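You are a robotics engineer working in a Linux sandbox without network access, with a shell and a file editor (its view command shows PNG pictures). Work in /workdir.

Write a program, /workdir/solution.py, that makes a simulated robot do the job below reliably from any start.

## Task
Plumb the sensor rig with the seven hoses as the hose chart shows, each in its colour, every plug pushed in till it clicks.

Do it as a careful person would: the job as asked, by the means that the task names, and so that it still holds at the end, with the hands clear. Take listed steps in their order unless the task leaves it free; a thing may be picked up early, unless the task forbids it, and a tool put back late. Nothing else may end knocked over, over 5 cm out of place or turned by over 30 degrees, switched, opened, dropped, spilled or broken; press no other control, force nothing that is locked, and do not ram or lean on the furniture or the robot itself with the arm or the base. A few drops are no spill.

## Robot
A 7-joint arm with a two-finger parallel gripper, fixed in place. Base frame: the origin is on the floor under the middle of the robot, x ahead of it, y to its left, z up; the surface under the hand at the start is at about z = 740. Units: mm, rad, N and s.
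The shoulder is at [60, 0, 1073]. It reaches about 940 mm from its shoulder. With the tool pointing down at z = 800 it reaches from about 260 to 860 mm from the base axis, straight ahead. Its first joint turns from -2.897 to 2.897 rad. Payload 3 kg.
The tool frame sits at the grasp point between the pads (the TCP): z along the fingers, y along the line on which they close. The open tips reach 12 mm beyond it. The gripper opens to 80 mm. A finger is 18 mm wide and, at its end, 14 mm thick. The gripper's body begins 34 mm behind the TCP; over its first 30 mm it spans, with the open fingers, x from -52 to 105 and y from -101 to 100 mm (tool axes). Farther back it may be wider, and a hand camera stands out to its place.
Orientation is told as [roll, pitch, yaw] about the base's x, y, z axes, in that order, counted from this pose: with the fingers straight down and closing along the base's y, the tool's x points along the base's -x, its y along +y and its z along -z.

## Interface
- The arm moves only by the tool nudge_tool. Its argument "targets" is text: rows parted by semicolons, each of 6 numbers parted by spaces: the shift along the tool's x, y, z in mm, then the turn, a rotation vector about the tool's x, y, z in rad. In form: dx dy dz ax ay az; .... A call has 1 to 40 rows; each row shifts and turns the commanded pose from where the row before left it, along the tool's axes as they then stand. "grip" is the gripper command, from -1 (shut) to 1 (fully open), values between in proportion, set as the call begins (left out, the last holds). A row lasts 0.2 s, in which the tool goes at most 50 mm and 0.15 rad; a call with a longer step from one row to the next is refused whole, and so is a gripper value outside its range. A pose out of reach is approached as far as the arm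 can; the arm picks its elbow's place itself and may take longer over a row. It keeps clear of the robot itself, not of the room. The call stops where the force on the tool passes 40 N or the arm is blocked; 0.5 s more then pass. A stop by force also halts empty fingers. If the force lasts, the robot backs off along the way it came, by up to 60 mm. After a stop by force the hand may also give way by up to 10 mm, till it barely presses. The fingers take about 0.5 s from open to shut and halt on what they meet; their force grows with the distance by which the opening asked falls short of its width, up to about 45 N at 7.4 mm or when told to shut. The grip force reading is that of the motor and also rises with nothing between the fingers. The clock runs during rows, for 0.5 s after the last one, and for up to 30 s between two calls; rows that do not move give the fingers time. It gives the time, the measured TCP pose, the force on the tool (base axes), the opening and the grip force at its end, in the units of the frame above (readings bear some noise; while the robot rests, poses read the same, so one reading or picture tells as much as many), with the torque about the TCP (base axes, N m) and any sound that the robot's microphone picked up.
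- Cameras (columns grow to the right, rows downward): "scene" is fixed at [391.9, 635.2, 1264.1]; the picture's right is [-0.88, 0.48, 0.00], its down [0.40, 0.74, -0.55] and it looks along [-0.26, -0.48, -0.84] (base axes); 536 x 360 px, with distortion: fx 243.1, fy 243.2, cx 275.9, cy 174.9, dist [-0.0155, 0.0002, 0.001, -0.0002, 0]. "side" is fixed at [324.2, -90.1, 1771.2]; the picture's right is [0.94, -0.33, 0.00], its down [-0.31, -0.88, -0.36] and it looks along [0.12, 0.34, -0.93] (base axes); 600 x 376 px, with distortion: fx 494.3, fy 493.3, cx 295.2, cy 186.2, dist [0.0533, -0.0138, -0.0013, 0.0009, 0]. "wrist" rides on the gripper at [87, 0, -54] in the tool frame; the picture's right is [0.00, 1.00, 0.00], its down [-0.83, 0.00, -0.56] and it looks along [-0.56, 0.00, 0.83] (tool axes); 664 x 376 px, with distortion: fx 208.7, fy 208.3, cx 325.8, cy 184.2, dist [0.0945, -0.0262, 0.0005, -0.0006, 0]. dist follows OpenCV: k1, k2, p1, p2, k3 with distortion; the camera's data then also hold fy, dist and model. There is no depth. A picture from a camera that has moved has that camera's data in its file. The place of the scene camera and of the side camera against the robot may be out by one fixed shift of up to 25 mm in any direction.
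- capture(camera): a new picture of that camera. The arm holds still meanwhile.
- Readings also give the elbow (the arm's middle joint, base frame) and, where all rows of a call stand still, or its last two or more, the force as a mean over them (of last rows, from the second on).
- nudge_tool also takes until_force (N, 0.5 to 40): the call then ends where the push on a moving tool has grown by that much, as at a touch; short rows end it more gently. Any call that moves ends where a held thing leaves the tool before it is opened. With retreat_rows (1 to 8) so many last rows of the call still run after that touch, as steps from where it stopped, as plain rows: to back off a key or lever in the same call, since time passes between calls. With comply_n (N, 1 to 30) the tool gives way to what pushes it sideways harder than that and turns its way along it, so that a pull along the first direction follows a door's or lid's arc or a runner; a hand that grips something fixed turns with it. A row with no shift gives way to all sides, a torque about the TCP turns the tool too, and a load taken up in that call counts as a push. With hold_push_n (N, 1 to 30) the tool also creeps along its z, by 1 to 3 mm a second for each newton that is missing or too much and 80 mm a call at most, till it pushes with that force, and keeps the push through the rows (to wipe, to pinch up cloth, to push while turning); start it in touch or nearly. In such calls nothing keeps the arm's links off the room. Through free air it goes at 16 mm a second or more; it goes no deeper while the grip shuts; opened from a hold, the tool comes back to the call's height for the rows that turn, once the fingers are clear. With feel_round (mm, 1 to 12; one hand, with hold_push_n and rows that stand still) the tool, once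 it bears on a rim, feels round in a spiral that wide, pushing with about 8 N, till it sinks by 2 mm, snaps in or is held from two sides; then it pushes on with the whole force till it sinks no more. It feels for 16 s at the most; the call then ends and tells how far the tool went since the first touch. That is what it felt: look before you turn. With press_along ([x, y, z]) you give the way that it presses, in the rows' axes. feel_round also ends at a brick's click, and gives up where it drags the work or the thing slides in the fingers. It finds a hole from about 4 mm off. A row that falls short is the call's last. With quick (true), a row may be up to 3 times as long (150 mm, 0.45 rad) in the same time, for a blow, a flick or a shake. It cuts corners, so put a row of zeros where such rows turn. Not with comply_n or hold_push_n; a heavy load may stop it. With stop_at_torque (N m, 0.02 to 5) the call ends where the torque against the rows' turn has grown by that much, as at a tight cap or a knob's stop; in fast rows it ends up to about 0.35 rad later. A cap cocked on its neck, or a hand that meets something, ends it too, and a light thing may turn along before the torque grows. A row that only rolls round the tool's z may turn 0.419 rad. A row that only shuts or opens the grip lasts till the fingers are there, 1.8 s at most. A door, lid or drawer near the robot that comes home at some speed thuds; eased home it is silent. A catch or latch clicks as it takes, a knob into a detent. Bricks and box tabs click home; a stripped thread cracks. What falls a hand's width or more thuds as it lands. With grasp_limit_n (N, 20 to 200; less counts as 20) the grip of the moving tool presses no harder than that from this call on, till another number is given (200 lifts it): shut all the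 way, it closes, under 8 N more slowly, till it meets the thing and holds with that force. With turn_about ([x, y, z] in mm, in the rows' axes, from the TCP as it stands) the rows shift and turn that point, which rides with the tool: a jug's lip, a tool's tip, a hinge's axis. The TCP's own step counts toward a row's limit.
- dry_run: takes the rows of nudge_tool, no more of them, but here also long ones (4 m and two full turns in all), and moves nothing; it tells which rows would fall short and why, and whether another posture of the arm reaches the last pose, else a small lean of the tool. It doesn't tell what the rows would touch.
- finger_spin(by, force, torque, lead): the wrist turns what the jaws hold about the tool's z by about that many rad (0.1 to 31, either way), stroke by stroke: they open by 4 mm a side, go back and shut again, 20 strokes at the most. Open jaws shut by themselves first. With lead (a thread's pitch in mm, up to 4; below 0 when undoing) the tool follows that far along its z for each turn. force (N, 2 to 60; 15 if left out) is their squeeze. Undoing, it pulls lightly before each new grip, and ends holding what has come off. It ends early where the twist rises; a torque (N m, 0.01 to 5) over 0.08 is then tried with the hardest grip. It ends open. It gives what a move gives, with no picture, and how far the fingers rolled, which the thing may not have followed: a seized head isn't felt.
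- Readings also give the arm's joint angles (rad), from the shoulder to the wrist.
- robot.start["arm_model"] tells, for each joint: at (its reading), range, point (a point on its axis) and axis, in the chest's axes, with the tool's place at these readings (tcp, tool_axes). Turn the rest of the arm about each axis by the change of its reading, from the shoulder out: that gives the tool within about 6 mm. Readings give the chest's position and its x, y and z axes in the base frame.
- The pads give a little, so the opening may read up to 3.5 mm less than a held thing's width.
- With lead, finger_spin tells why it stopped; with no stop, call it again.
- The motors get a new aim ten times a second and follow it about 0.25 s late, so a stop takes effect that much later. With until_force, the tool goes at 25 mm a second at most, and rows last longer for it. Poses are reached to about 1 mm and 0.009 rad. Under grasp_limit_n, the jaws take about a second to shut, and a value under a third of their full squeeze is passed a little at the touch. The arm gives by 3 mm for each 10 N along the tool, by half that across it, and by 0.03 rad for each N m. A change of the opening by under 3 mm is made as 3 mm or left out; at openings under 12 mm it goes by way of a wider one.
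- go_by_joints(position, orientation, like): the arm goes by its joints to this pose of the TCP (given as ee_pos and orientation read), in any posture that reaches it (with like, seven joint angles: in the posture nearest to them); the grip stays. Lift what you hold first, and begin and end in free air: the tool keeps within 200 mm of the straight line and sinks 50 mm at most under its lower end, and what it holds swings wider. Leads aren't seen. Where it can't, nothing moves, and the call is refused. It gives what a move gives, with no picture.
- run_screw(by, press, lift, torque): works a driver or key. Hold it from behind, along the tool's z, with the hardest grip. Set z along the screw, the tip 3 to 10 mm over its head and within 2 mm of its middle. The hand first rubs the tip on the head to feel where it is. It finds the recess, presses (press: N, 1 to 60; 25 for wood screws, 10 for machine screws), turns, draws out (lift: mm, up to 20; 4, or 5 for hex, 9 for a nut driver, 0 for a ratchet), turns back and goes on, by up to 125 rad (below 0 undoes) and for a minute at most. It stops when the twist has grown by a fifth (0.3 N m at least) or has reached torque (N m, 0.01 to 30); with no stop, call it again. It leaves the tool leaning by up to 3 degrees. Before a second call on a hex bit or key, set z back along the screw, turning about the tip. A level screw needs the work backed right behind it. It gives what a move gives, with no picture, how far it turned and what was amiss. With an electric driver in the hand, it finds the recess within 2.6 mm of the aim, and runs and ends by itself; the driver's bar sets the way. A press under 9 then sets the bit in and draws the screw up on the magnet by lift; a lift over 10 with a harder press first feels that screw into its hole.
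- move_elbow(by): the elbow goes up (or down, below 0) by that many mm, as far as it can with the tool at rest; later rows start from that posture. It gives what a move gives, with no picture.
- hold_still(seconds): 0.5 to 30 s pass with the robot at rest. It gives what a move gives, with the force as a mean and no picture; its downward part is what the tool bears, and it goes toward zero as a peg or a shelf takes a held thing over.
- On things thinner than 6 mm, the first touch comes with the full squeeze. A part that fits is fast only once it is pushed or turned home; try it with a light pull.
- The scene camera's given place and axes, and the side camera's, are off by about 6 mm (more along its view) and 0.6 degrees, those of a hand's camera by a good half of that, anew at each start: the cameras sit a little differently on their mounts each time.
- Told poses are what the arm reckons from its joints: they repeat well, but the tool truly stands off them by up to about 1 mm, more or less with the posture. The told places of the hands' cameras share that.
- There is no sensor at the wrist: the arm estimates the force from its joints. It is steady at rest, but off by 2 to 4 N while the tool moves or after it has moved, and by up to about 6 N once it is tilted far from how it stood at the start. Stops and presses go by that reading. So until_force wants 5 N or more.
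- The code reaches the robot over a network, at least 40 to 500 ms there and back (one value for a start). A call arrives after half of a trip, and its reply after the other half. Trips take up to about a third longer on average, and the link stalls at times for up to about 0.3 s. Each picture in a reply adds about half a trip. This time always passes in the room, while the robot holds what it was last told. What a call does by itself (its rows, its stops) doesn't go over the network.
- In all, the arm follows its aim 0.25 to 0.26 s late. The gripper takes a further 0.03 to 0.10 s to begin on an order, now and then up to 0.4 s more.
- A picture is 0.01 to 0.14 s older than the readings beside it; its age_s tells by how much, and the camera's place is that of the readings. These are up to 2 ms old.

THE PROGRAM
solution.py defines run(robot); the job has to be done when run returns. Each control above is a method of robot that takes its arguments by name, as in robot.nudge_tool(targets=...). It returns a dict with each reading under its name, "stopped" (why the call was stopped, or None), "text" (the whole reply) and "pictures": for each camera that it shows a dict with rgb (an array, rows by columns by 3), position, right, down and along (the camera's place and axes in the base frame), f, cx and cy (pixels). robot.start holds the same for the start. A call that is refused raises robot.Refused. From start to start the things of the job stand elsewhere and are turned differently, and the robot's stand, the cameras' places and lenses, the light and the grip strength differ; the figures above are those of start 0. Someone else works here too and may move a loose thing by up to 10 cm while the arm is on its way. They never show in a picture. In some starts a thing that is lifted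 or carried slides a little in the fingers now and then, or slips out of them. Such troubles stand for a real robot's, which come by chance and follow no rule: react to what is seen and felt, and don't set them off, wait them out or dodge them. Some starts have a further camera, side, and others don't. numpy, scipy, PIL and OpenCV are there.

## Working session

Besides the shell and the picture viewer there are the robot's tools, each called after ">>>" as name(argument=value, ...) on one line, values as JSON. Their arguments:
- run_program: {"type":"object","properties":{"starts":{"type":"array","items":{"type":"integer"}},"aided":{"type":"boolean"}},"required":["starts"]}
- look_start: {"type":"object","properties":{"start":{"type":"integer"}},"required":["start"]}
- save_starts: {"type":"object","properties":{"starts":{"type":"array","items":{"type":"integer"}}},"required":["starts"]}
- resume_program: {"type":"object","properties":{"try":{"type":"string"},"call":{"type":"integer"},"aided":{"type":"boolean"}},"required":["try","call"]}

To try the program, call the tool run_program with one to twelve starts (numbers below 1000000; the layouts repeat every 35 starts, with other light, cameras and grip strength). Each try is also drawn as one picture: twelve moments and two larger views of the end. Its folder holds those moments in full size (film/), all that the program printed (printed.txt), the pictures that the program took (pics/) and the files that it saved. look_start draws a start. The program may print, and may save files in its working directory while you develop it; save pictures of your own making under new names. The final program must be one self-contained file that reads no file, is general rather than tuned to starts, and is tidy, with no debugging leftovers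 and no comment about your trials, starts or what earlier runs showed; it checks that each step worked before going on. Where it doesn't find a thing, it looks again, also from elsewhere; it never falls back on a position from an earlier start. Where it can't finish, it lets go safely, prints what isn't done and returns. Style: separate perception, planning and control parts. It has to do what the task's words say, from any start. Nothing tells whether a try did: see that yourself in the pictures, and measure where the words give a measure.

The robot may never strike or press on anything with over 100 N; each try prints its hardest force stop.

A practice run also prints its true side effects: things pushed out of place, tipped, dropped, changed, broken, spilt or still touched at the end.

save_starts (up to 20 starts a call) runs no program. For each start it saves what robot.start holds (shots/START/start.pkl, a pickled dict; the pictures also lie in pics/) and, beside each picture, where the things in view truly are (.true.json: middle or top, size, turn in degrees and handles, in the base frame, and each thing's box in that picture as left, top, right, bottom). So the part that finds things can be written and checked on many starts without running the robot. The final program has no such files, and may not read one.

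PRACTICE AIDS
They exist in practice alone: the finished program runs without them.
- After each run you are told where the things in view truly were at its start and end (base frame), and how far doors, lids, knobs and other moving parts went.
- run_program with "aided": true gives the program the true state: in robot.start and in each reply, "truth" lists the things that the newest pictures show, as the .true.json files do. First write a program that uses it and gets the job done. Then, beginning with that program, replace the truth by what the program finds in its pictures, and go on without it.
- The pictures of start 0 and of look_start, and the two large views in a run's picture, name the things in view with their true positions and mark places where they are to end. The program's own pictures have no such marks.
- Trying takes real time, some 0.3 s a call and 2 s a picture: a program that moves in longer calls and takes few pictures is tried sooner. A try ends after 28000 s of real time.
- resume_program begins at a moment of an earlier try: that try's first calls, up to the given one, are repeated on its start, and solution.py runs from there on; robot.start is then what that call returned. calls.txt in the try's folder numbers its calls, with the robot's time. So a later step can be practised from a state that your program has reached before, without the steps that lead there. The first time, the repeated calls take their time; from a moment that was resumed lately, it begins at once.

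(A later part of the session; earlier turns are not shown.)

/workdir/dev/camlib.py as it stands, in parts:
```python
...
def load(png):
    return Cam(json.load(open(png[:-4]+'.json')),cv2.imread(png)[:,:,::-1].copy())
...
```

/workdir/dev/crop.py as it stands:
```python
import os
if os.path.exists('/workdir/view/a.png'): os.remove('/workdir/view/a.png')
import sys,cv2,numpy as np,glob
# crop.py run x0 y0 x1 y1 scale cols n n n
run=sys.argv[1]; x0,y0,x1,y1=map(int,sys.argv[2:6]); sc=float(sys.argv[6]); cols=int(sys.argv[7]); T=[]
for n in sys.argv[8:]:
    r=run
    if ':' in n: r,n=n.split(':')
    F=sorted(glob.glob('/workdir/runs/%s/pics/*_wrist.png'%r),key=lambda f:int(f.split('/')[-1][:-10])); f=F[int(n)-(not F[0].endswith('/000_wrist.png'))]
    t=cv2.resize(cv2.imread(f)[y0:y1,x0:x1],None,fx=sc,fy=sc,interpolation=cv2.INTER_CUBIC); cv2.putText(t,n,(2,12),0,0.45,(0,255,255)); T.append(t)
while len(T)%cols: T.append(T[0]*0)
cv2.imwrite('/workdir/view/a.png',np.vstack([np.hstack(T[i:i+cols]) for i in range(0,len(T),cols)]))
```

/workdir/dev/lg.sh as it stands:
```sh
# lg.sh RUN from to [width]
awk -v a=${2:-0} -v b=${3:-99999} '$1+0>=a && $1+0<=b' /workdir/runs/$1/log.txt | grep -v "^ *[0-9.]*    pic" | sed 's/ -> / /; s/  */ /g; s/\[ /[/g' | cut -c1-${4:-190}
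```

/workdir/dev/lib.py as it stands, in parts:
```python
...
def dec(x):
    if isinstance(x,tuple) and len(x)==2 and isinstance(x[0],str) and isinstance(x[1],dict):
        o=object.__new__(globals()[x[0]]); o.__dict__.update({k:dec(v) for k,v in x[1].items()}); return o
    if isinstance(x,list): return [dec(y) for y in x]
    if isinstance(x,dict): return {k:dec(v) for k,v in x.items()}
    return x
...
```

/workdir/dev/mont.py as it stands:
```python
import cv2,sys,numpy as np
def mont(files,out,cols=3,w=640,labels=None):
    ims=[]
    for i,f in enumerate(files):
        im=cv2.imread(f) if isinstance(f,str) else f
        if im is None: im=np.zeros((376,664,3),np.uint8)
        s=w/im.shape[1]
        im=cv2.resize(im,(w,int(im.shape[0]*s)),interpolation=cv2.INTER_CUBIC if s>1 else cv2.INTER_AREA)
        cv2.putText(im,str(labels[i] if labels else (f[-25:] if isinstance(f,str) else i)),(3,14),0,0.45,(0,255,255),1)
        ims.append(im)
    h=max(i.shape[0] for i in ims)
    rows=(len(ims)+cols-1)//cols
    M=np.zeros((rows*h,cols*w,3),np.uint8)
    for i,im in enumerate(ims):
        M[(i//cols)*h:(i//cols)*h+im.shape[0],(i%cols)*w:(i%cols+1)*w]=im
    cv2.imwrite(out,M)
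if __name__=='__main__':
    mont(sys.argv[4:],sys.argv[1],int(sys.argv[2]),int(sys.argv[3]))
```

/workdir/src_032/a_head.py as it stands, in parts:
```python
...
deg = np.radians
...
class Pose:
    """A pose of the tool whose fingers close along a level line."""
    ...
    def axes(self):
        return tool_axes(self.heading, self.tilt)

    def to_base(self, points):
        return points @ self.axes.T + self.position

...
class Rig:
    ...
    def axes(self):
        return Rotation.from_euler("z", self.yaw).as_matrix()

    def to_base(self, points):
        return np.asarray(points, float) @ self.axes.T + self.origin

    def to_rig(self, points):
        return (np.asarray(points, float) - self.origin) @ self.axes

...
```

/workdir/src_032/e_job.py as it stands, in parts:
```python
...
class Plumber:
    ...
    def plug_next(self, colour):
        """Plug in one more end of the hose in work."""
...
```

```bash
cd /workdir; python3 - <<'E'
import pickle,numpy as np
np.set_printoptions(precision=2,suppress=True)
s=pickle.load(open('shots/88/start.pkl','rb')); m=s['arm_model']; print(m)
E
grep -h "blocked" runs/032_*/log.txt | cut -c1-260; for s in 35 36 39 40 41 66 37 38 63 65; do grep -B8 "carry" runs/032_start$s/log.txt | grep -E "measure|carry|elbow" | sed -n '5,6p' | cut -c1-200; done
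```

```text
{'at': [0.48171, -0.41975, 0.00384, 2.44137, -0.00611, 1.11876, 0.48258], 'range': [[-2.86234, 2.86234], [-1.72788, 1.72788], [-2.86234, 2.86234], [0.10472, 3.03687], [-2.86234, 2.86234], [-0.57596, 3.12414], [-3.64774, 2.07694]], 'point': [[60.0, 0.0, 0.0], [60.0, 0.0, 0.0], [-54.1, -59.7, 288.6], [12.5, -24.5, 322.2], [350.1, 153.4, 229.2], [350.1, 153.4, 229.2], [428.3, 194.0, 122.3]], 'axis': [[0.0, 0.0, 1.0], [-0.4634, 0.8862, 0.0], [-0.3612, -0.1888, 0.9132], [-0.4664, 0.8846, -0.0015], [0.7965, 0.4192, -0.4356], [-0.4688, 0.8833, -0.0071], [0.0044, -0.0057, -1.0]], 'slides': [False, False, False, False, False, False, False], 'tcp': [428.7, 193.4, 22.3], 'tool_axes': [[-1.0, -0.0053, -0.0044], [-0.0053, 1.0, -0.0057], [0.0044, -0.0057, -1.0]]}
 594.8      #304 Pose([  77 -360   42] h291 t-45) F [0.4, 1.7, -1.4] 26.7  stopped in row 7: the arm was blocked (forearm on something outside); the commanded pose is now the measured o
 597.4      #305 Pose([  77 -360   31] h291 t-46) F [0.8, 0.6, -0.7] 26.7  stopped in row 9: the arm was blocked (forearm on something outside); the commanded pose is now the measured o
 599.0      #306 Pose([  79 -360   31] h291 t-46) F [1.0, 1.4, -0.3] 26.7  stopped in row 4: the arm was blocked (forearm on something outside); the commanded pose is now the measured o
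 613.0      #324 Pose([  54 -353   47] h288 t-46) F [-1.6, -2.5, 1.7] 26.6  stopped in row 6: the arm was blocked (forearm on something outside); the commanded pose is now the measured o
 565.0      #322 Pose([  60 -347   32] h290 t-45) F [2.1, 0.1, 1.4] 27.0  stopped in row 5: the arm was blocked (forearm on something outside); the commanded pose is now the measured o
 566.2      #323 Pose([  62 -348   33] h290 t-45) F [0.9, -0.8, 1.0] 27.0  stopped in row 3: the arm was blocked (forearm on something outside); the commanded pose is now the measured o
 567.7      #324 Pose([  63 -348   33] h290 t-46) F [2.1, -1.5, 0.7] 27.0  stopped in row 4: the arm was blocked (forearm on something outside); the commanded pose is now the measured o
 592.8      #327 Pose([  95 -358   58] h295 t-45) F [-2.7, -0.8, -2.6] 26.8  stopped in row 5: the arm was blocked (forearm on something outside); the commanded pose is now the measured o
 477.7      #285 Pose([  90 -352   49] h297 t-45) F [0.1, 0.7, -1.6] 26.8  stopped in row 5: the arm was blocked; the commanded pose is now the measured one
1273.1      #795 Pose([  67 -370   41] h290 t-46) F [-0.3, 0.4, 0.8] 26.6  stopped in row 7: the arm was blocked (forearm on something outside); the commanded pose is now the measured o
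2139.2      #1319 Pose([ 120 -354   66] h302 t-46) F [0.5, -0.4, -0.8] 26.9  stopped in row 2: the arm was blocked (forearm on something outside); the commanded pose is now the measured o
 643.5 measure Plug([  81 -363   16] h295 r0)  side 0.91 pic 62
 651.9 >> carry [Pose([-23 -52  78] h124 t20) [583.4 162.8 785. ]] call 340 q [-0.1  0.9  0.1  1.6 -1.9  0.3 -1. ] skew 0.20
 651.1 measure Plug([  58 -352   15] h289 r0)  side 0.92 pic 68
 659.4 >> carry [Pose([-23 -52  78] h123 t20) [ 500.2 -237.2  784.4]] call 354 q [-1.   0.8  0.2  1.8 -2.2  0.4 -0.8] skew 0.31
 608.5 measure Plug([  65 -351   16] h297 r0)  side 0.89 pic 63
 616.1 >> carry [Pose([-23 -52  78] h125 t20) [602.4 134.  785.2]] call 358 q [-0.2  1.   0.2  1.4 -2.1  0.2 -1.1] skew 0.27
 630.7 measure Plug([  95 -361   16] h296 r0)  side 0.85 pic 69
 638.4 >> carry [Pose([-21 -51  78] h129 t20) [ 481.9 -219.   784.9]] call 357 q [-1.   0.8  0.2  1.8 -2.2  0.4 -0.8] skew 0.33
 510.1    elbow q [-0.5  0.7  0.4  1.9 -2.5  0.2 -0.8] skew 0.42 > q [-0.5  0.7  0.4  1.9 -2.5  0.2 -0.8] skew 0.42 
 512.6 measure Plug([  90 -347   17] h308 r0)  side 0.87 pic 61
 459.8    elbow q [ 1.   0.6 -0.8  2.2 -0.8  0.4 -1.1] skew 0.63 > q [ 0.7  0.5 -0.5  2.2 -1.1  0.5 -0.9] skew 0.36 
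 462.1 measure Plug([ 111 -339   17] h273 r0)  side 0.77 pic 56
 473.8 measure Plug([ 123 -352   16] h305 r0)  side 0.89 pic 55
 480.4 >> carry [Pose([-23 -52  78] h125 t20) [565.5 158.4 785. ]] call 299 q [-0.1  0.9  0.1  1.5 -2.1  0.2 -1. ] skew 0.21
 507.9 measure Plug([  12 -366   15] h253 r0)  side 0.84 pic 59
 514.3 >> carry [Pose([-23 -52  78] h123 t20) [ 650.9 -159.2  785. ]] call 338 q [-0.3  1.  -0.2  1.5 -0.9  0.7 -1.1] skew 0.11
 479.6 measure Plug([ 121 -356   14] h303 r0)  side 0.85 pic 54
 485.9 >> carry [Pose([-22 -51  78] h129 t20) [574.6 189.1 785.4]] call 311 q [ 0.2  0.9 -0.1  1.5 -1.8  0.2 -0.9] skew 0.03
 558.1    elbow q [ 0.4  0.9 -0.7  1.8 -0.7 -0.3 -1.8] skew 0.47 > q [ 0.4  0.9 -0.6  1.9 -0.5 -0.3 -2.1] skew 0.43 
 561.2 measure Plug([  89 -362   15] h292 r0)  side 0.85 pic 55
```

```bash
cd /workdir; cat > /tmp/fk.py <<'E'
exec(open('/workdir/dev/lib.py').read())
m=pickle.load(open('shots/88/start.pkl','rb'))['arm_model']
def fk(q):
    R=np.eye(3); t=np.zeros(3); P=[];A=[]
    for p,a,d in zip(np.array(m['point']),np.array(m['axis']),np.array(q)-m['at']):
        P.append(R@p+t+[0,0,1073]); A.append(R@a); r=Rotation.from_rotvec(a*d).as_matrix(); t=t+R@(p-r@p); R=R@r
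    return np.array(P),np.array(A),R@m['tcp']+t+[0,0,1073],R@np.array(m['tool_axes']).T
def ik(pose,q0):
    f=lambda q:np.r_[fk(q)[2]-pose.position,200*(fk(q)[3]-pose.axes).ravel(),50*(q[2]-q0[2])]
    return least_squares(f,q0).x
if __name__=='__main__':
  for s,po,q in ((35,(77,-360,42,291),[-0.1,0.9,0.1,1.6,-1.9,0.3,-1.]),(36,(54,-353,47,288),[-1,.8,.2,1.8,-2.2,.4,-.8]),(39,(60,-347,32,290),[-.2,1,.2,1.4,-2.1,.2,-1.1]),(40,(95,-358,58,295),[-1,.8,.2,1.8,-2.2,.4,-.8]),(41,(90,-352,49,297),[-.5,.7,.4,1.9,-2.5,.2,-.8]),(88,(120,-354,66,302),[-0.1,0.9,0.1,1.6,-1.9,0.3,-1.]),(37,(123,-350,30,305),[-0.1,0.9,0.1,1.5,-2.1,0.2,-1.]),(38,(12,-362,30,253),[-.3,1,-.2,1.5,-.9,.7,-1.1]),(63,(121,-352,30,303),[0.2,0.9,-0.1,1.5,-1.8,0.2,-0.9])):
    run='032_start%d'%s; f=sorted(glob.glob('runs/%s/state_*plug_next.pkl'%run))[0]; rig=dec(pickle.load(open(f,'rb')))['st']['rig']
    pose=Pose(rig.to_base(po[:3]),deg(po[3])+rig.yaw,deg(-45))
    for q2 in (q[2],0):
        q0=np.array(q); q0[2]=q2; qq=ik(pose,q0); P,A,_,_=fk(qq)
        print(s,qq,'w',rig.to_rig(P[5]),'ax6',(rig.axes.T@A[5]).round(2).tolist(),'+100',rig.to_rig(P[5]+100*A[5]),'-100',rig.to_rig(P[5]-100*A[5]),'el',rig.to_rig(P[3]))
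E
python3 /tmp/fk.py
```

```text
35 [-0.1  0.9  0.1  1.6 -1.9  0.4 -1. ] w [ -34.5 -280.2  220.3] ax6 [-0.7, 0.38, -0.61] +100 [-104.2 -242.1  159.7] -100 [  35.3 -318.4  281. ] el [-257.  -78.  473.]
35 [ 0.   0.9 -0.   1.6 -1.8  0.3 -1. ] w [ -32.9 -281.1  221.7] ax6 [-0.71, 0.37, -0.6] +100 [-104.4 -244.5  162. ] -100 [  38.5 -317.6  281.4] el [-245.9  -67.4  473.2]
36 [-1.   0.8  0.2  1.8 -2.1  0.4 -0.9] w [ -42.3 -272.9  233.8] ax6 [-0.78, 0.31, -0.54] +100 [-120.8 -242.   180.1] -100 [  36.2 -303.8  287.5] el [-237.1  -67.5  506.1]
36 [-0.8  0.8  0.   1.8 -2.1  0.3 -0.8] w [ -35.  -275.4  238.4] ax6 [-0.84, 0.24, -0.49] +100 [-119.  -251.4  189.7] -100 [  49.  -299.3  287.1] el [-210.3  -48.6  507. ]
39 [-0.2  1.   0.2  1.5 -2.   0.3 -1.1] w [ -55.3 -262.   205.4] ax6 [-0.63, 0.45, -0.64] +100 [-118.  -217.1  141.8] -100 [   7.5 -306.9  269.1] el [-249.1  -21.   447.6]
39 [-0.   1.   0.   1.5 -1.9  0.2 -1. ] w [ -50.2 -265.2  210.2] ax6 [-0.69, 0.4, -0.61] +100 [-119.1 -225.7  149.5] -100 [  18.7 -304.7  270.9] el [-222.9   -5.1  448.5]
40 [-1.   0.7  0.2  1.8 -2.1  0.4 -0.9] w [  -9.8 -290.4  245.2] ax6 [-0.82, 0.21, -0.53] +100 [ -91.9 -269.8  191.9] -100 [  72.3 -310.9  298.5] el [-227.  -109.3  517.7]
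40 [-0.8  0.7 -0.   1.8 -2.1  0.3 -0.8] w [  -2.4 -291.9  249.7] ax6 [-0.87, 0.13, -0.48] +100 [ -88.9 -278.8  201.3] -100 [  84.2 -304.9  298.1] el [-203.1  -87.7  518.5]
41 [-0.3  0.8  0.4  1.8 -2.1  0.5 -0.9] w [ -23.7 -286.3  231.6] ax6 [-0.78, 0.25, -0.57] +100 [-101.8 -261.7  174.2] -100 [  54.4 -311.   289.1] el [-268.7 -144.7  504. ]
41 [ 0.1  0.7  0.   1.8 -2.1  0.3 -0.8] w [ -10.1 -289.2  240.4] ax6 [-0.87, 0.11, -0.49] +100 [ -96.8 -278.7  191.6] -100 [  76.5 -299.8  289.1] el [-221.2  -97.9  510.8]
88 [ 0.1  0.9  0.1  1.5 -1.7  0.2 -1.3] w [ -20.4 -289.1  229.3] ax6 [-0.59, 0.43, -0.68] +100 [ -79.6 -245.9  161.3] -100 [  38.9 -332.3  297.4] el [-267.5  -83.5  455. ]
88 [ 0.2  0.9  0.   1.5 -1.7  0.2 -1.3] w [ -19.7 -289.6  230.1] ax6 [-0.6, 0.42, -0.68] +100 [ -79.9 -247.3  162.3] -100 [  40.4 -331.9  297.9] el [-258.   -73.3  455.3]
37 [-0.1  0.9  0.1  1.5 -2.1  0.2 -1. ] w [  -2.9 -300.   209.6] ax6 [-0.78, 0.18, -0.6] +100 [ -80.9 -281.7  149.8] -100 [  75.2 -318.3  269.3] el [-233.4  -94.3  452.1]
37 [ 0.   0.9  0.   1.5 -2.1  0.2 -0.9] w [   1.5 -300.8  212.8] ax6 [-0.81, 0.13, -0.57] +100 [ -79.4 -287.6  155.6] -100 [  82.4 -314.1  270.1] el [-222.   -83.3  451.6]
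38 [-0.3  1.  -0.2  1.5 -1.   0.7 -1.1] w [ -27.3 -229.2  207.2] ax6 [-0.3, 0.73, -0.61] +100 [ -56.8 -156.   145.8] -100 [   2.2 -302.4  268.6] el [-268.7  -32.5  446.6]
38 [-0.5  1.   0.   1.5 -1.1  0.8 -1. ] w [ -25.7 -232.7  210.1] ax6 [-0.35, 0.73, -0.59] +100 [ -60.4 -160.   150.8] -100 [   8.9 -305.3  269.5] el [-284.8  -58.   448.1]
63 [ 0.1  0.9 -0.1  1.5 -1.8  0.2 -1. ] w [  -1.2 -298.1  211. ] ax6 [-0.79, 0.19, -0.59] +100 [ -79.9 -279.1  152.2] -100 [  77.4 -317.   269.7] el [-236.2  -98.9  454.6]
63 [ 0.1  0.9 -0.   1.5 -1.9  0.2 -1. ] w [  -3.5 -297.5  209.2] ax6 [-0.77, 0.22, -0.6] +100 [ -80.5 -276.   149.2] -100 [  73.6 -319.   269.2] el [-245.6 -110.8  455.8]
```

```bash
cd /workdir; awk '$1+0>=575 && $1+0<=655' runs/032_start35/log.txt | cut -c1-200; python3 dev/crop.py 032_start35 0 0 664 376 1 2 53 55 56 57 58 61; ls runs/032_start35/film runs/032_start39/film runs/032_start36/film runs/032_start40/film runs/032_start41/film
```

```text
 575.2    pic 53
 575.2 loose_plugs  -> [Plug([  78 -367   14] h291 r-0)]
 585.3    elbow q [ 0.7  1.1 -1.   1.9 -0.9 -0.4 -1.4] skew 0.69 > q [ 0.5  0.9 -0.7  2.  -0.2 -0.3 -2.3] skew 0.54 
 585.3    pic 54
 588.4    pic 55
 588.4 measure Plug([  77 -365   15] h291 r0)  side 0.91 pic 55
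 594.8      #304 Pose([  77 -360   42] h291 t-45) F [0.4, 1.7, -1.4] 26.7  stopped in row 7: the arm was blocked (forearm on something outside); the commanded pose is now the measured o
 597.4      #305 Pose([  77 -360   31] h291 t-46) F [0.8, 0.6, -0.7] 26.7  stopped in row 9: the arm was blocked (forearm on something outside); the commanded pose is now the measured o
 599.0      #306 Pose([  79 -360   31] h291 t-46) F [1.0, 1.4, -0.3] 26.7  stopped in row 4: the arm was blocked (forearm on something outside); the commanded pose is now the measured o
 603.4 pick TROUBLE the grasp missed the barrel Pose([  80 -361   34] h291 t-46)
 603.4 plug_next TROUBLE the grasp missed the barrel Pose([  80 -361   34] h291 t-46)
 617.6 unfold  -> None
 619.8    pic 56
 622.5    pic 57
 625.8    pic 58
 625.8 inspect lost set() pic 58
 625.8 >> plug_next [blue] call 322 q [ 0.1  0.5  0.2  1.6 -0.1  1.3  0. ] skew 0.20
 629.9    pic 59
 632.2    pic 60
 632.2 loose_plugs  -> [Plug([  82 -364   14] h294 r-0)]
 640.3    pic 61
 643.5    pic 62
 643.5 measure Plug([  81 -363   16] h295 r0)  side 0.91 pic 62
 651.9    pic 63
 651.9 held slide -1.6 y -0.8 score 0.53 pic 63 
 651.9 pick  -> Plug([  81 -363   16] h295 r0)
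 651.9 >> carry [Pose([-23 -52  78] h124 t20) [583.4 162.8 785. ]] call 340 q [-0.1  0.9  0.1  1.6 -1.9  0.3 -1. ] skew 0.20
runs/032_start35/film:
00_0s.png
01_49s.png
02_110s.png
03_155s.png
04_255s.png
05_356s.png
06_547s.png
07_759s.png
08_937s.png
09_1094s.png
10_1351s.png
11_1542s.png

runs/032_start36/film:
00_0s.png
01_60s.png
02_104s.png
03_168s.png
04_237s.png
05_369s.png
06_522s.png
07_760s.png
08_894s.png
09_1104s.png
10_1293s.png
11_1562s.png

runs/032_start39/film:
00_0s.png
01_53s.png
02_113s.png
03_161s.png
04_253s.png
05_351s.png
06_549s.png
07_758s.png
08_938s.png
09_1095s.png
10_1346s.png
11_1527s.png

runs/032_start40/film:
00_0s.png
01_44s.png
02_106s.png
03_150s.png
04_221s.png
05_346s.png
06_479s.png
07_734s.png
08_860s.png
09_1007s.png
10_1245s.png
11_1455s.png

runs/032_start41/film:
00_0s.png
01_49s.png
02_93s.png
03_141s.png
04_198s.png
05_299s.png
06_416s.png
07_583s.png
08_806s.png
09_940s.png
10_1100s.png
11_1248s.png
```

View /workdir/view/a.png

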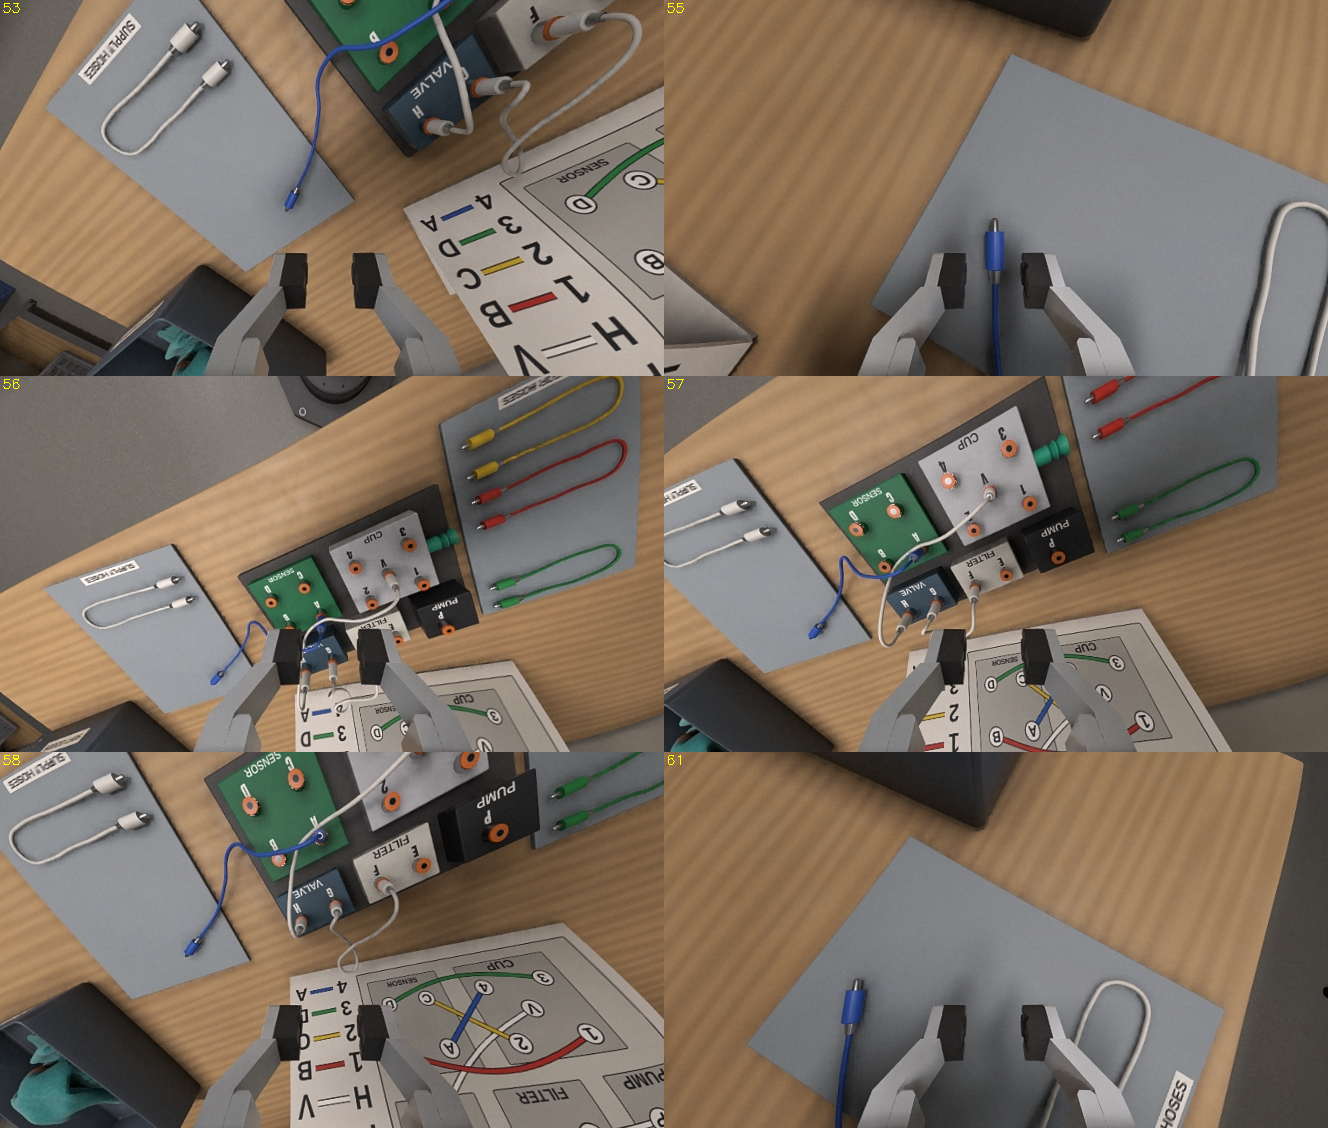

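```bash
cd /workdir; for s in 35 36 39 40 41 88 66 69 37 38 63 65; do echo == $s; awk '/plug_next \[blue\]/{n++} n>=2 && /plug_next \[yellow\]/{exit} n>=2' runs/032_start$s/log.txt | grep -E "plug_next \[|elbow|measure|carry|blocked" | sed 's/  */ /g; s/\[ /[/g; s/>> carry.*call/carry/; s/F \[.*//; s/side.*//' | cut -c1-150; done; grep -h elbow runs/032_*/log.txt | awk '{print $NF}' | sort | uniq -c | sort -k2 -n | awk '{printf "%s:%s ",$2,$1}'
```

```text
== 35
 569.3 >> plug_next [blue] call 288 q [0.8 0. -0.5 2.4 -0.4 0.4 0.8] skew 0.47
 570.5 elbow q [0.8 0. -0.5 2.4 -0.4 0.4 0.8] skew 0.47 > q [0.8 0. -0.5 2.4 -0.4 0.4 0.8] skew 0.47 
 585.3 elbow q [0.7 1.1 -1. 1.9 -0.9 -0.4 -1.4] skew 0.69 > q [0.5 0.9 -0.7 2. -0.2 -0.3 -2.3] skew 0.54 
 588.4 measure Plug([77 -365 15] h291 r0) 
 594.8 #304 Pose([77 -360 42] h291 t-45) 
 597.4 #305 Pose([77 -360 31] h291 t-46) 
 599.0 #306 Pose([79 -360 31] h291 t-46) 
 625.8 >> plug_next [blue] call 322 q [0.1 0.5 0.2 1.6 -0.1 1.3 0. ] skew 0.20
 643.5 measure Plug([81 -363 16] h295 r0) 
 651.9 carry 340 q [-0.1 0.9 0.1 1.6 -1.9 0.3 -1. ] skew 0.20
 671.0 elbow q [-0.1 -0.3 0.6 2.6 -0.1 0.4 0.7] skew 0.61 > q [-0.1 -0.3 0.6 2.6 -0.1 0.4 0.7] skew 0.61 
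== 36
 591.3 >> plug_next [blue] call 309 q [-0.1 -0.1 -0.4 2.6 -0.4 0.3 0.5] skew 0.38
 592.5 elbow q [-0.1 -0.1 -0.4 2.6 -0.4 0.3 0.5] skew 0.38 > q [-0.1 -0.1 -0.4 2.6 -0.4 0.3 0.5] skew 0.38 
 607.0 elbow q [-0.1 1. -1. 2.1 -0.6 -0.6 -1.8] skew 0.76 > q [-0.4 0.8 -0.5 2.2 -0.1 -0.5 -2.6] skew 0.48 
 610.0 measure Plug([57 -352 15] h288 r0) 
 613.0 #324 Pose([54 -353 47] h288 t-46) 
 633.9 >> plug_next [blue] call 336 q [-0.8 0.3 0.3 1.8 -0.1 1.2 -0. ] skew 0.30
 651.1 measure Plug([58 -352 15] h289 r0) 
 659.4 carry 354 q [-1. 0.8 0.2 1.8 -2.2 0.4 -0.8] skew 0.31
 677.3 elbow q [-1. -0.5 0.6 2.8 0.2 0.4 0.3] skew 0.63 > q [-0.9 -0.4 0.5 2.8 0.1 0.4 0.4] skew 0.51 
== 39
 543.7 >> plug_next [blue] call 306 q [0.8 0. -0.5 2.4 -0.2 0.4 0.4] skew 0.49
 544.8 elbow q [0.8 0. -0.5 2.4 -0.2 0.4 0.4] skew 0.49 > q [0.8 0. -0.5 2.4 -0.2 0.4 0.4] skew 0.49 
 557.6 elbow q [0.4 0.9 -0.7 1.8 -0.8 -0.4 -1.9] skew 0.45 > q [0.3 0.9 -0.5 1.9 -0.4 -0.4 -2.4] skew 0.34 
 560.4 measure Plug([60 -352 16] h290 r0) 
 565.0 #322 Pose([60 -347 32] h290 t-45) 
 566.2 #323 Pose([62 -348 33] h290 t-45) 
 567.7 #324 Pose([63 -348 33] h290 t-46) 
 593.3 >> plug_next [blue] call 340 q [0.1 0.5 0.2 1.6 -0.1 1.3 0. ] skew 0.16
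 608.5 measure Plug([65 -351 16] h297 r0) 
 616.1 carry 358 q [-0.2 1. 0.2 1.4 -2.1 0.2 -1.1] skew 0.27
 633.4 elbow q [-0.2 -0.2 0.5 2.7 0. 0.3 0.3] skew 0.51 > q [-0.2 -0.2 0.5 2.7 0. 0.3 0.3] skew 0.51 
== 40
 573.7 >> plug_next [blue] call 313 q [-0.1 -0.2 -0.4 2.7 -0.5 0.4 0.8] skew 0.26
 587.4 elbow q [-0.1 0.9 -0.9 2.2 -0.6 -0.6 -2. ] skew 0.71 > q [-0.4 0.7 -0.5 2.2 -0.1 -0.5 -2.6] skew 0.45 
 590.3 measure Plug([95 -361 13] h296 r0) 
 592.8 #327 Pose([95 -358 58] h295 t-45) 
 613.1 >> plug_next [blue] call 339 q [-0.8 0.3 0.4 1.9 -0.1 1.2 -0. ] skew 0.33
 630.7 measure Plug([95 -361 16] h296 r0) 
 638.4 carry 357 q [-1. 0.8 0.2 1.8 -2.2 0.4 -0.8] skew 0.33
 657.4 elbow q [-0.9 -0.5 0.7 2.9 0.3 0.4 0.3] skew 0.64 > q [-0.6 -0.5 0.3 2.9 -0.1 0.4 0.6] skew 0.32 
== 41
 458.7 >> plug_next [blue] call 270 q [1.1 -0.2 -0.7 2.6 -0.6 0.5 1.1] skew 0.58
 459.8 elbow q [1.1 -0.2 -0.7 2.6 -0.6 0.5 1.1] skew 0.58 > q [1.1 -0.2 -0.7 2.6 -0.6 0.5 1.1] skew 0.58 
 472.1 elbow q [0.8 1. -1. 2.2 -0.7 -0.6 -1.8] skew 0.77 > q [0.3 0.7 -0.3 2.2 0.3 -0.5 -3. ] skew 0.30 
 475.3 measure Plug([90 -357 14] h296 r0) 
 477.7 #285 Pose([90 -352 49] h297 t-45) 
 497.1 >> plug_next [blue] call 297 q [0.2 0.3 0.3 1.8 -0.1 1.2 0. ] skew 0.25
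 510.1 elbow q [-0.5 0.7 0.4 1.9 -2.5 0.2 -0.8] skew 0.42 > q [-0.5 0.7 0.4 1.9 -2.5 0.2 -0.8] skew 0.42 
 512.6 measure Plug([90 -347 17] h308 r0) 
 519.3 carry 316 q [-0.3 0.8 0.3 1.8 -2.4 0.3 -0.8] skew 0.42
 537.2 elbow q [-0.2 -0.5 0.9 2.8 0.3 0.5 0.5] skew 0.84 > q [0. -0.4 0.5 2.8 -0.1 0.4 0.8] skew 0.58 
== 88
1253.9 >> plug_next [blue] call 780 q [1.2 0.1 -0.7 2.4 -0.3 0.4 0.7] skew 0.67
1254.9 elbow q [1.2 0.1 -0.7 2.4 -0.3 0.4 0.7] skew 0.67 > q [1.2 0.1 -0.7 2.4 -0.3 0.4 0.7] skew 0.67 
1267.5 elbow q [0.8 1. -1. 1.9 -0.9 -0.4 -1.5] skew 0.65 > q [0.6 0.8 -0.5 2. 0.2 -0.3 -2.7] skew 0.47 
1270.2 measure Plug([71 -367 10] h291 r0) 
1273.1 #795 Pose([67 -370 41] h290 t-46) 
1292.6 >> plug_next [blue] call 807 q [0.3 0.6 0.3 1.5 -0.1 1.3 0.1] skew 0.20
1308.0 measure Plug([70 -369 13] h291 r0) 
1314.9 carry 825 q [0.1 0.9 0. 1.6 -1.8 0.3 -1. ] skew 0.17
1333.1 elbow q [0. -0.2 0.5 2.6 -0.2 0.4 0.8] skew 0.56 > q [0. -0.2 0.5 2.6 -0.2 0.4 0.8] skew 0.56 
== 66
 449.7 >> plug_next [blue] call 285 q [1.4 -0. -0.8 2.4 -0.5 0.6 1.3] skew 0.77
 450.6 elbow q [1.4 -0. -0.8 2.4 -0.5 0.6 1.3] skew 0.77 > q [1.4 -0. -0.8 2.4 -0.5 0.6 1.3] skew 0.77 
 459.8 elbow q [1. 0.6 -0.8 2.2 -0.8 0.4 -1.1] skew 0.63 > q [0.7 0.5 -0.5 2.2 -1.1 0.5 -0.9] skew 0.36 
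 462.1 measure Plug([111 -339 17] h273 r0) 
 468.4 carry 305 q [0.6 0.8 -0.4 1.8 -0.9 0.5 -1. ] skew 0.23
== 69
 792.7 >> plug_next [blue] call 470 q [0.8 0.2 -0.5 2.1 -0.3 0.7 1.3] skew 0.43
 793.7 elbow q [0.8 0.2 -0.5 2.1 -0.3 0.7 1.3] skew 0.43 > q [0.8 0.2 -0.5 2.1 -0.3 0.7 1.3] skew 0.43 
 809.1 measure Plug([-17 -357 17] h274 r0) 
 816.0 carry 489 q [0.3 1. -0.5 1.5 -1.4 0.1 -1. ] skew 0.23
== 37
 457.1 >> plug_next [blue] call 279 q [1.3 -0.1 -1. 2.5 -0.5 0.4 0.9] skew 0.93
 458.0 elbow q [1.3 -0.1 -1. 2.5 -0.5 0.4 0.9] skew 0.93 > q [1.3 -0.1 -1. 2.5 -0.5 0.4 0.9] skew 0.93 
 473.8 measure Plug([123 -352 16] h305 r0) 
 480.4 carry 299 q [-0.1 0.9 0.1 1.5 -2.1 0.2 -1. ] skew 0.21
 497.7 elbow q [-0.1 -0.3 0.6 2.7 -0.1 0.4 0.7] skew 0.60 > q [-0.1 -0.3 0.6 2.7 -0.1 0.4 0.7] skew 0.60 
== 38
 495.6 >> plug_next [blue] call 319 q [0.3 0.3 -0.5 2. -0.3 0.8 1.6] skew 0.41
 496.5 elbow q [0.3 0.3 -0.5 2. -0.3 0.8 1.6] skew 0.41 > q [0.3 0.3 -0.5 2. -0.3 0.8 1.6] skew 0.41 
 507.9 measure Plug([12 -366 15] h253 r0) 
 514.3 carry 338 q [-0.3 1. -0.2 1.5 -0.9 0.7 -1.1] skew 0.11
== 63
 463.8 >> plug_next [blue] call 291 q [1.5 0. -1.1 2.4 -0.4 0.4 0.9] skew 1.06
 464.6 elbow q [1.5 0. -1.1 2.4 -0.4 0.4 0.9] skew 1.06 > q [1.5 0. -1.1 2.4 -0.4 0.4 0.9] skew 1.06 
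 479.6 measure Plug([121 -356 14] h303 r0) 
 485.9 carry 311 q [0.2 0.9 -0.1 1.5 -1.8 0.2 -0.9] skew 0.03
 503.0 elbow q [0.1 -0.2 0.4 2.6 -0.3 0.5 0.9] skew 0.42 > q [0.1 -0.2 0.4 2.6 -0.3 0.5 0.9] skew 0.43 
== 65
 541.6 >> plug_next [blue] call 278 q [0.9 0. -0.6 2.4 -0.2 0.4 0.4] skew 0.57
 542.8 elbow q [0.9 0. -0.6 2.4 -0.2 0.4 0.4] skew 0.57 > q [0.9 0. -0.6 2.4 -0.2 0.4 0.4] skew 0.57 
 558.1 elbow q [0.4 0.9 -0.7 1.8 -0.7 -0.3 -1.8] skew 0.47 > q [0.4 0.9 -0.6 1.9 -0.5 -0.3 -2.1] skew 0.43 
 561.2 measure Plug([89 -362 15] h292 r0) 
 569.7 carry 298 q [0.5 1.1 -0.7 1.6 -0.4 -0.2 -1.9] skew 0.41
 588.9 elbow q [1. -0.2 -0.7 2.6 -0.6 0.4 0.8] skew 0.59 > q [1. -0.2 -0.7 2.6 -0.6 0.4 0.8] skew 0.59 
0.00:1 0.03:2 0.07:1 0.08:1 0.09:1 0.15:1 0.16:2 0.18:1 0.19:2 0.20:2 0.21:2 0.23:1 0.24:2 0.25:3 0.26:1 0.27:1 0.28:1 0.30:1 0.31:2 0.32:4 0.33:1 0.34:4 0.35:5 0.36:8 0.37:3 0.38:8 0.39:7 0.40:4 0.41:8 0.42:4 0.43:12 0.44:5 0.45:3 0.46:2 0.47:5 0.48:6 0.49:1 0.50:4 0.51:5 0.52:2 0.53:2 0.54:2 0.55:4 0.56:6 0.57:3 0.58:6 0.59:2 0.60:4 0.61:3 0.62:1 0.63:2 0.64:3 0.65:1 0.66:1 0.67:3 0.68:4 0.69:2 0.70:1 0.71:3 0.73:3 0.74:3 0.75:2 0.77:2 0.79:2 0.82:1 0.83:1 0.84:1 0.85:3 0.86:1 0.88:2 0.93:1 0.94:1 0.95:1 0.98:1 0.99:4 1.02:2 1.06:1 1.11:1 1.14:1 1.15:2 1.54:1 1.72:1 1.79:1 1.81:1 1.98:1 2.05:1 2.18:1 2.56:1 2.67:1 2.69:1 2.73:1 2.81:1 
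```

```bash
cd /workdir; cat dev/drift2.py | head -30; python3 dev/drift2.py '032_*' | cut -c1-150; sh dev/lg.sh 032_start69 375 455 200
```

```text
exec(open('/workdir/dev/lib.py').read())
import re
def rows(pats):
  R=[]
  for pat in pats:
    for d in sorted(glob.glob('/workdir/runs/'+pat)):
        run=d.split('/')[-1]; st=0
        for l in open(d+'/log.txt'):
            l=re.sub(r' +',' ',l).replace('[ ','[')
            m=re.search(r'>> plug_next .* call (\d+)',l)
            if m: c0=int(m[1])
            m=re.search(r'>> lay_out .*h(\d+) t.*Plug\(\[(\S+) (\S+) \S+\] h(\d+).*call (\d+)',l)
            if m:
                i,x,y,h=map(float,m.groups()[:4]); s=state(run,int(m[5]),'lay_out')['st']; s0=state(run,c0,'plug_next')['st']; t=s['taken']
                tw=[p for v in s0['lying'].values() for p in v if 25<np.linalg.norm(p.centre-t.centre)<45 and p.axis@t.axis>.9]
                side=np.sign(np.cross(t.axis,tw[0].centre-t.centre)[2]) if tw else 0; st=1 if side else 0; continue
            m=re.search(r'>> insert \[(\w)',l)
            if m and st==1: port=m[1]; st=2; continue
            if st==2 and 'TROUBLE' in l: st=0
            m=re.search(r'measure Plug\(\[(\S+) (\S+) (\S+)\] h(\d+) r(\S+)\)(?:.*rise (\d+))?',l)
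            if st==2 and m:
                P=np.array(PORTS[port][:2]); q=np.array([float(m[1]),float(m[2])])-P; u=level(deg(h))[:2]; v=level(deg(h+90))[:2]
                R.append((port,side,(i-h)%360-180,(float(m[4])-h+180)%360-180,q@u-220,q@v,float(m[6]) if m[6] else -float(m[5]),run)); st=0
  return R
if __name__=='__main__':
  R=rows(sys.argv[1:])
  for side in (1,-1):
    print('twin on','left' if side>0 else 'right')
    for lo in range(-120,130,20):
        E=[r for r in R if r[1]==side and lo<=r[2]<lo+20]
twin on left
  off -80 7 PPPPPPP | off,dh,out,left,rise mean [-70. -12.   4. -46.   0.] sd [2. 3. 3. 0.]
  off -40 6 111111 | off,dh,out,left,rise mean [-26. -14.  22. -14.   0.] sd [3. 7. 4. 0.]
  off -20 8 11133333 | off,dh,out,left,rise mean [ -6. -18.  17.  -9.   5.] sd [2. 5. 2. 6.]
  off 0 20 113333333ACCCCCCCCCC | off,dh,out,left,rise mean [ 10. -22.   7.  -4.  10.] sd [ 6.  7. 13.  6.]
  off 20 1 C | off,dh,out,left,rise mean [ 20. -26.  -2.   3.  16.] sd [0. 0. 0. 0.]
twin on right
  off -20 1 P | off,dh,out,left,rise mean [-4. 15.  9. -1. 11.] sd [0. 0. 0. 0.]
  off 0 4 APPP | off,dh,out,left,rise mean [ 6. 12. 24.  2.  6.] sd [3. 5. 6. 3.]
  off 20 10 AAAAAACGGH | off,dh,out,left,rise mean [28. 14. 24. 14.  0.] sd [4. 8. 6. 0.]
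  off 40 8 AGGGGGHP | off,dh,out,left,rise mean [51. 13. 13. 33.  0.] sd [5. 7. 4. 0.]
  off 60 12 GGGGHHHHHHHH | off,dh,out,left,rise mean [68. 14.  7. 54.  0.] sd [ 6. 11. 16.  1.]
  off 80 1 H | off,dh,out,left,rise mean [ 81.  15. -17.  79.   0.] sd [0. 0. 0. 0.]
 399.1 >> insert [H Ins(Pose([125 -198 79] h142 t20))] call 223 q [0.3 0.6 0. 1.8 0. 0.4 -0.1] skew 0.02
 402.3 sight slide -1.0 y 1.1 score 0.35 port 0.88 [-0.2 -1.4 0. ] pic 48
 410.8 turn_upright None Hold([-6. 1.1 12.1] 72) ball [-10.4 -1.9 6.5] true [-10.9 -1.9 24.1] hand [-6.3 1.1 14.1] tilt 2 F [-0.8 1.7 -1.1] 
 419.9 find_hole None -0.1 2.1 ball [-0.2 -0.8 0.6] true [0.3 -0.7 18.1] hand [-5.4 1. 13.8] tilt 1 F [0.3 0.5 2.4] 
 429.1 push False ball [-0.6 -0.7 -5.3] true [-0.7 -0.3 12.1] hand [-5.4 0.7 14. ] tilt 2 F [-6. 1.9 7.4] 10@28 14@28 18@26 20@26 22@26 20@23 7@23
 433.3 regrip None ball [0.8 0.2 -5.2] true [-0.7 -0.3 12.1] hand [-2.6 0.5 14. ] tilt 2 F [0. 2.6 1.1] 
 438.6 push True ball [-0.2 0.2 -6.4] true [-1. -1.3 11.1] hand [-2.2 1.5 13.6] tilt 3 F [-1.3 1.3 6.6] 10@24 16@24 21@23 7@23
 438.6 seat None
 447.2 >> plug_next [white] call 255 q [0.2 0.4 0. 1.9 0. 0.5 -0.1] skew 0.03
 450.7 loose_plugs [Plug([44 -407 14] h212 r-0)]
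 450.7 pick TROUBLE the plug cannot be reached Pose([-5 -288 202] h123 t-12)
 450.7 plug_next TROUBLE the plug cannot be reached Pose([-5 -288 202] h123 t-12)
```

```bash
cd /workdir; sh dev/lg.sh 032_start69 60 136 220; echo; sh dev/lg.sh 032_start69 700 735 220; echo;  sh dev/lg.sh 032_start66 765 832 220; python3 dev/crop.py 032_start69 150 60 500 376 1.2 3 17 18 21 82 032_start66:92 032_start66:93
```

```text
 61.9 measure Plug([9 -297 15] h76 r0) true d [0.9 1.2 -1. ] rise 0 side 0.89 pic 14
 69.3 held slide -0.6 y 1.1 score 0.42 pic 15 hand [-0.3 0.3 11.3] lean 30
 69.3 pick Plug([9 -297 15] h76 r0)
 69.3 >> lay_out [Ins(Pose([125 -150 79] h142 t20)) Plug([26 -340 14] h248 r0)] call 49 q [-0.1 1.2 0.1 1. 0.3 1.3 0.8] skew 0.06
 93.3 >> insert [G Ins(Pose([125 -150 79] h142 t20))] call 54 q [0.1 0.5 0.2 1.9 -0.2 0.4 0.2] skew 0.22
 96.5 sight slide 0.3 y 1.1 score 0.29 port 0.89 [0.2 -1.2 0. ] pic 18
 104.4 turn_upright None Hold([-5.8 1.1 13.4] 73) ball [-11.9 -2.5 7. ] true [-5.4 -2.3 27.1] hand [-0.8 0.9 10.8] tilt 46 F [1.7 0.6 0.6] 
 109.8 find_hole failed - ball [-5.4 -1.8 -3. ] true [1.3 -1.5 17.1] hand [-0.5 0.8 10.8] tilt 46 F [0.5 1.2 1.1]
 111.7 seat TROUBLE the port's hole was not found Pose([103 -133 103] h142 t20)
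 118.4 sight slide 2.2 y 0.1 score 0.24 port 0.90 [0.2 -1.1 0. ] pic 21
 126.6 turn_upright None Hold([-5.5 1.2 15.7] 75) ball [-11.6 -1.1 7.5] true [-3.8 -0.7 30.1] hand [-0.8 0.8 10.6] tilt 46 F [-0.5 0.5 -1.8] 
 132.0 find_hole failed - ball [-4.3 -1.7 -3.6] true [3.5 -1.2 19.1] hand [-1.1 0.8 10.5] tilt 45 F [1.2 1.4 2.2]
 133.9 seat TROUBLE the port's hole was not found Pose([102 -132 106] h142 t20)
 133.9 insert TROUBLE the port's hole was not found Pose([102 -132 106] h142 t20)
 133.9 plug_next TROUBLE the port's hole was not found Pose([102 -132 106] h142 t20)
 133.9 plan_set_down Plug([12 -397 14] h346 r0)

 714.1 >> insert [A Ins(Pose([26 -136 68] h82 t20))] call 416 q [0.8 0.4 -0.5 2.2 -0.3 0.5 1.3] skew 0.42
 715.1 elbow q [0.8 0.4 -0.5 2.2 -0.3 0.5 1.3] skew 0.42 > q [0.8 0.4 -0.5 2.2 -0.3 0.5 1.3] skew 0.41 
 718.3 sight slide -0.1 y 0.4 score 0.61 port 0.92 [0.4 -1.5 0. ] pic 82
 729.3 turn_upright failed ball [-29. -1.6 6.5] F [3.9 1.7 0.9]
 731.2 seat TROUBLE there is no room beside the port Pose([25 -150 95] h82 t20)

 768.7 measure Plug([-118 216 17] h111 r0) true d [0.1 0.4 -1.2] rise 9 side 0.75 pic 88
 775.1 held slide -3.6 y -0.1 score 0.64 pic 89 hand [-5. 0.3 9.3] lean 45
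 778.1 held slide 0.0 y 0.3 score 0.55 pic 90 hand [-1.7 -0.1 11. ] lean 47
 778.1 pick Plug([-118 216 17] h111 r0)
 778.1 >> carry [Pose([32 -159 68] h256 t20) [434.4 395.1 794.8]] call 501 q [0.9 0.5 0.2 2.3 1.3 0.7 0.5] skew 0.05
 792.2 >> insert [B Ins(Pose([32 -159 68] h256 t20))] call 503 q [0.6 0.1 -0.2 2.2 0.5 0.9 -1.9] skew 0.26
 795.8 sight slide -1.1 y 1.1 score 0.59 port 0.88 [-0.8 -0.3 0. ] pic 93
 805.5 turn_upright failed ball [-30.5 -1.3 8.1] true [-37.5 -0.6 23.2] hand [-2. 0.4 11.4] tilt 24 F [2.6 -0.4 -1.7]
 807.5 seat TROUBLE there is no room beside the port Pose([35 -144 96] h256 t20)
 818.1 sight slide 0.3 y 0.3 score 0.58 port 0.90 [-0.6 -0.2 0. ] pic 96
 828.4 turn_upright failed ball [-30.7 -0.9 5.5] true [-38.1 0.7 21.2] hand [-2.4 -0.2 11.2] tilt 24 F [3.5 -1.2 -0.6]
 830.1 seat TROUBLE there is no room beside the port Pose([36 -145 94] h256 t20)
 830.1 insert TROUBLE there is no room beside the port Pose([36 -145 94] h256 t20)
 830.1 plug_next TROUBLE there is no room beside the port Pose([36 -145 94] h256 t20)
 830.1 plan_set_down Plug([-97 216 14] h126 r0)
 830.1 >> carry [Pose([-96 212 24] h126 t-40) [434.4 395.1 794.8]] call 530 q [0.6 0.4 -0.1 2.2 0.7 0.6 -2.1] skew 0.22
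```

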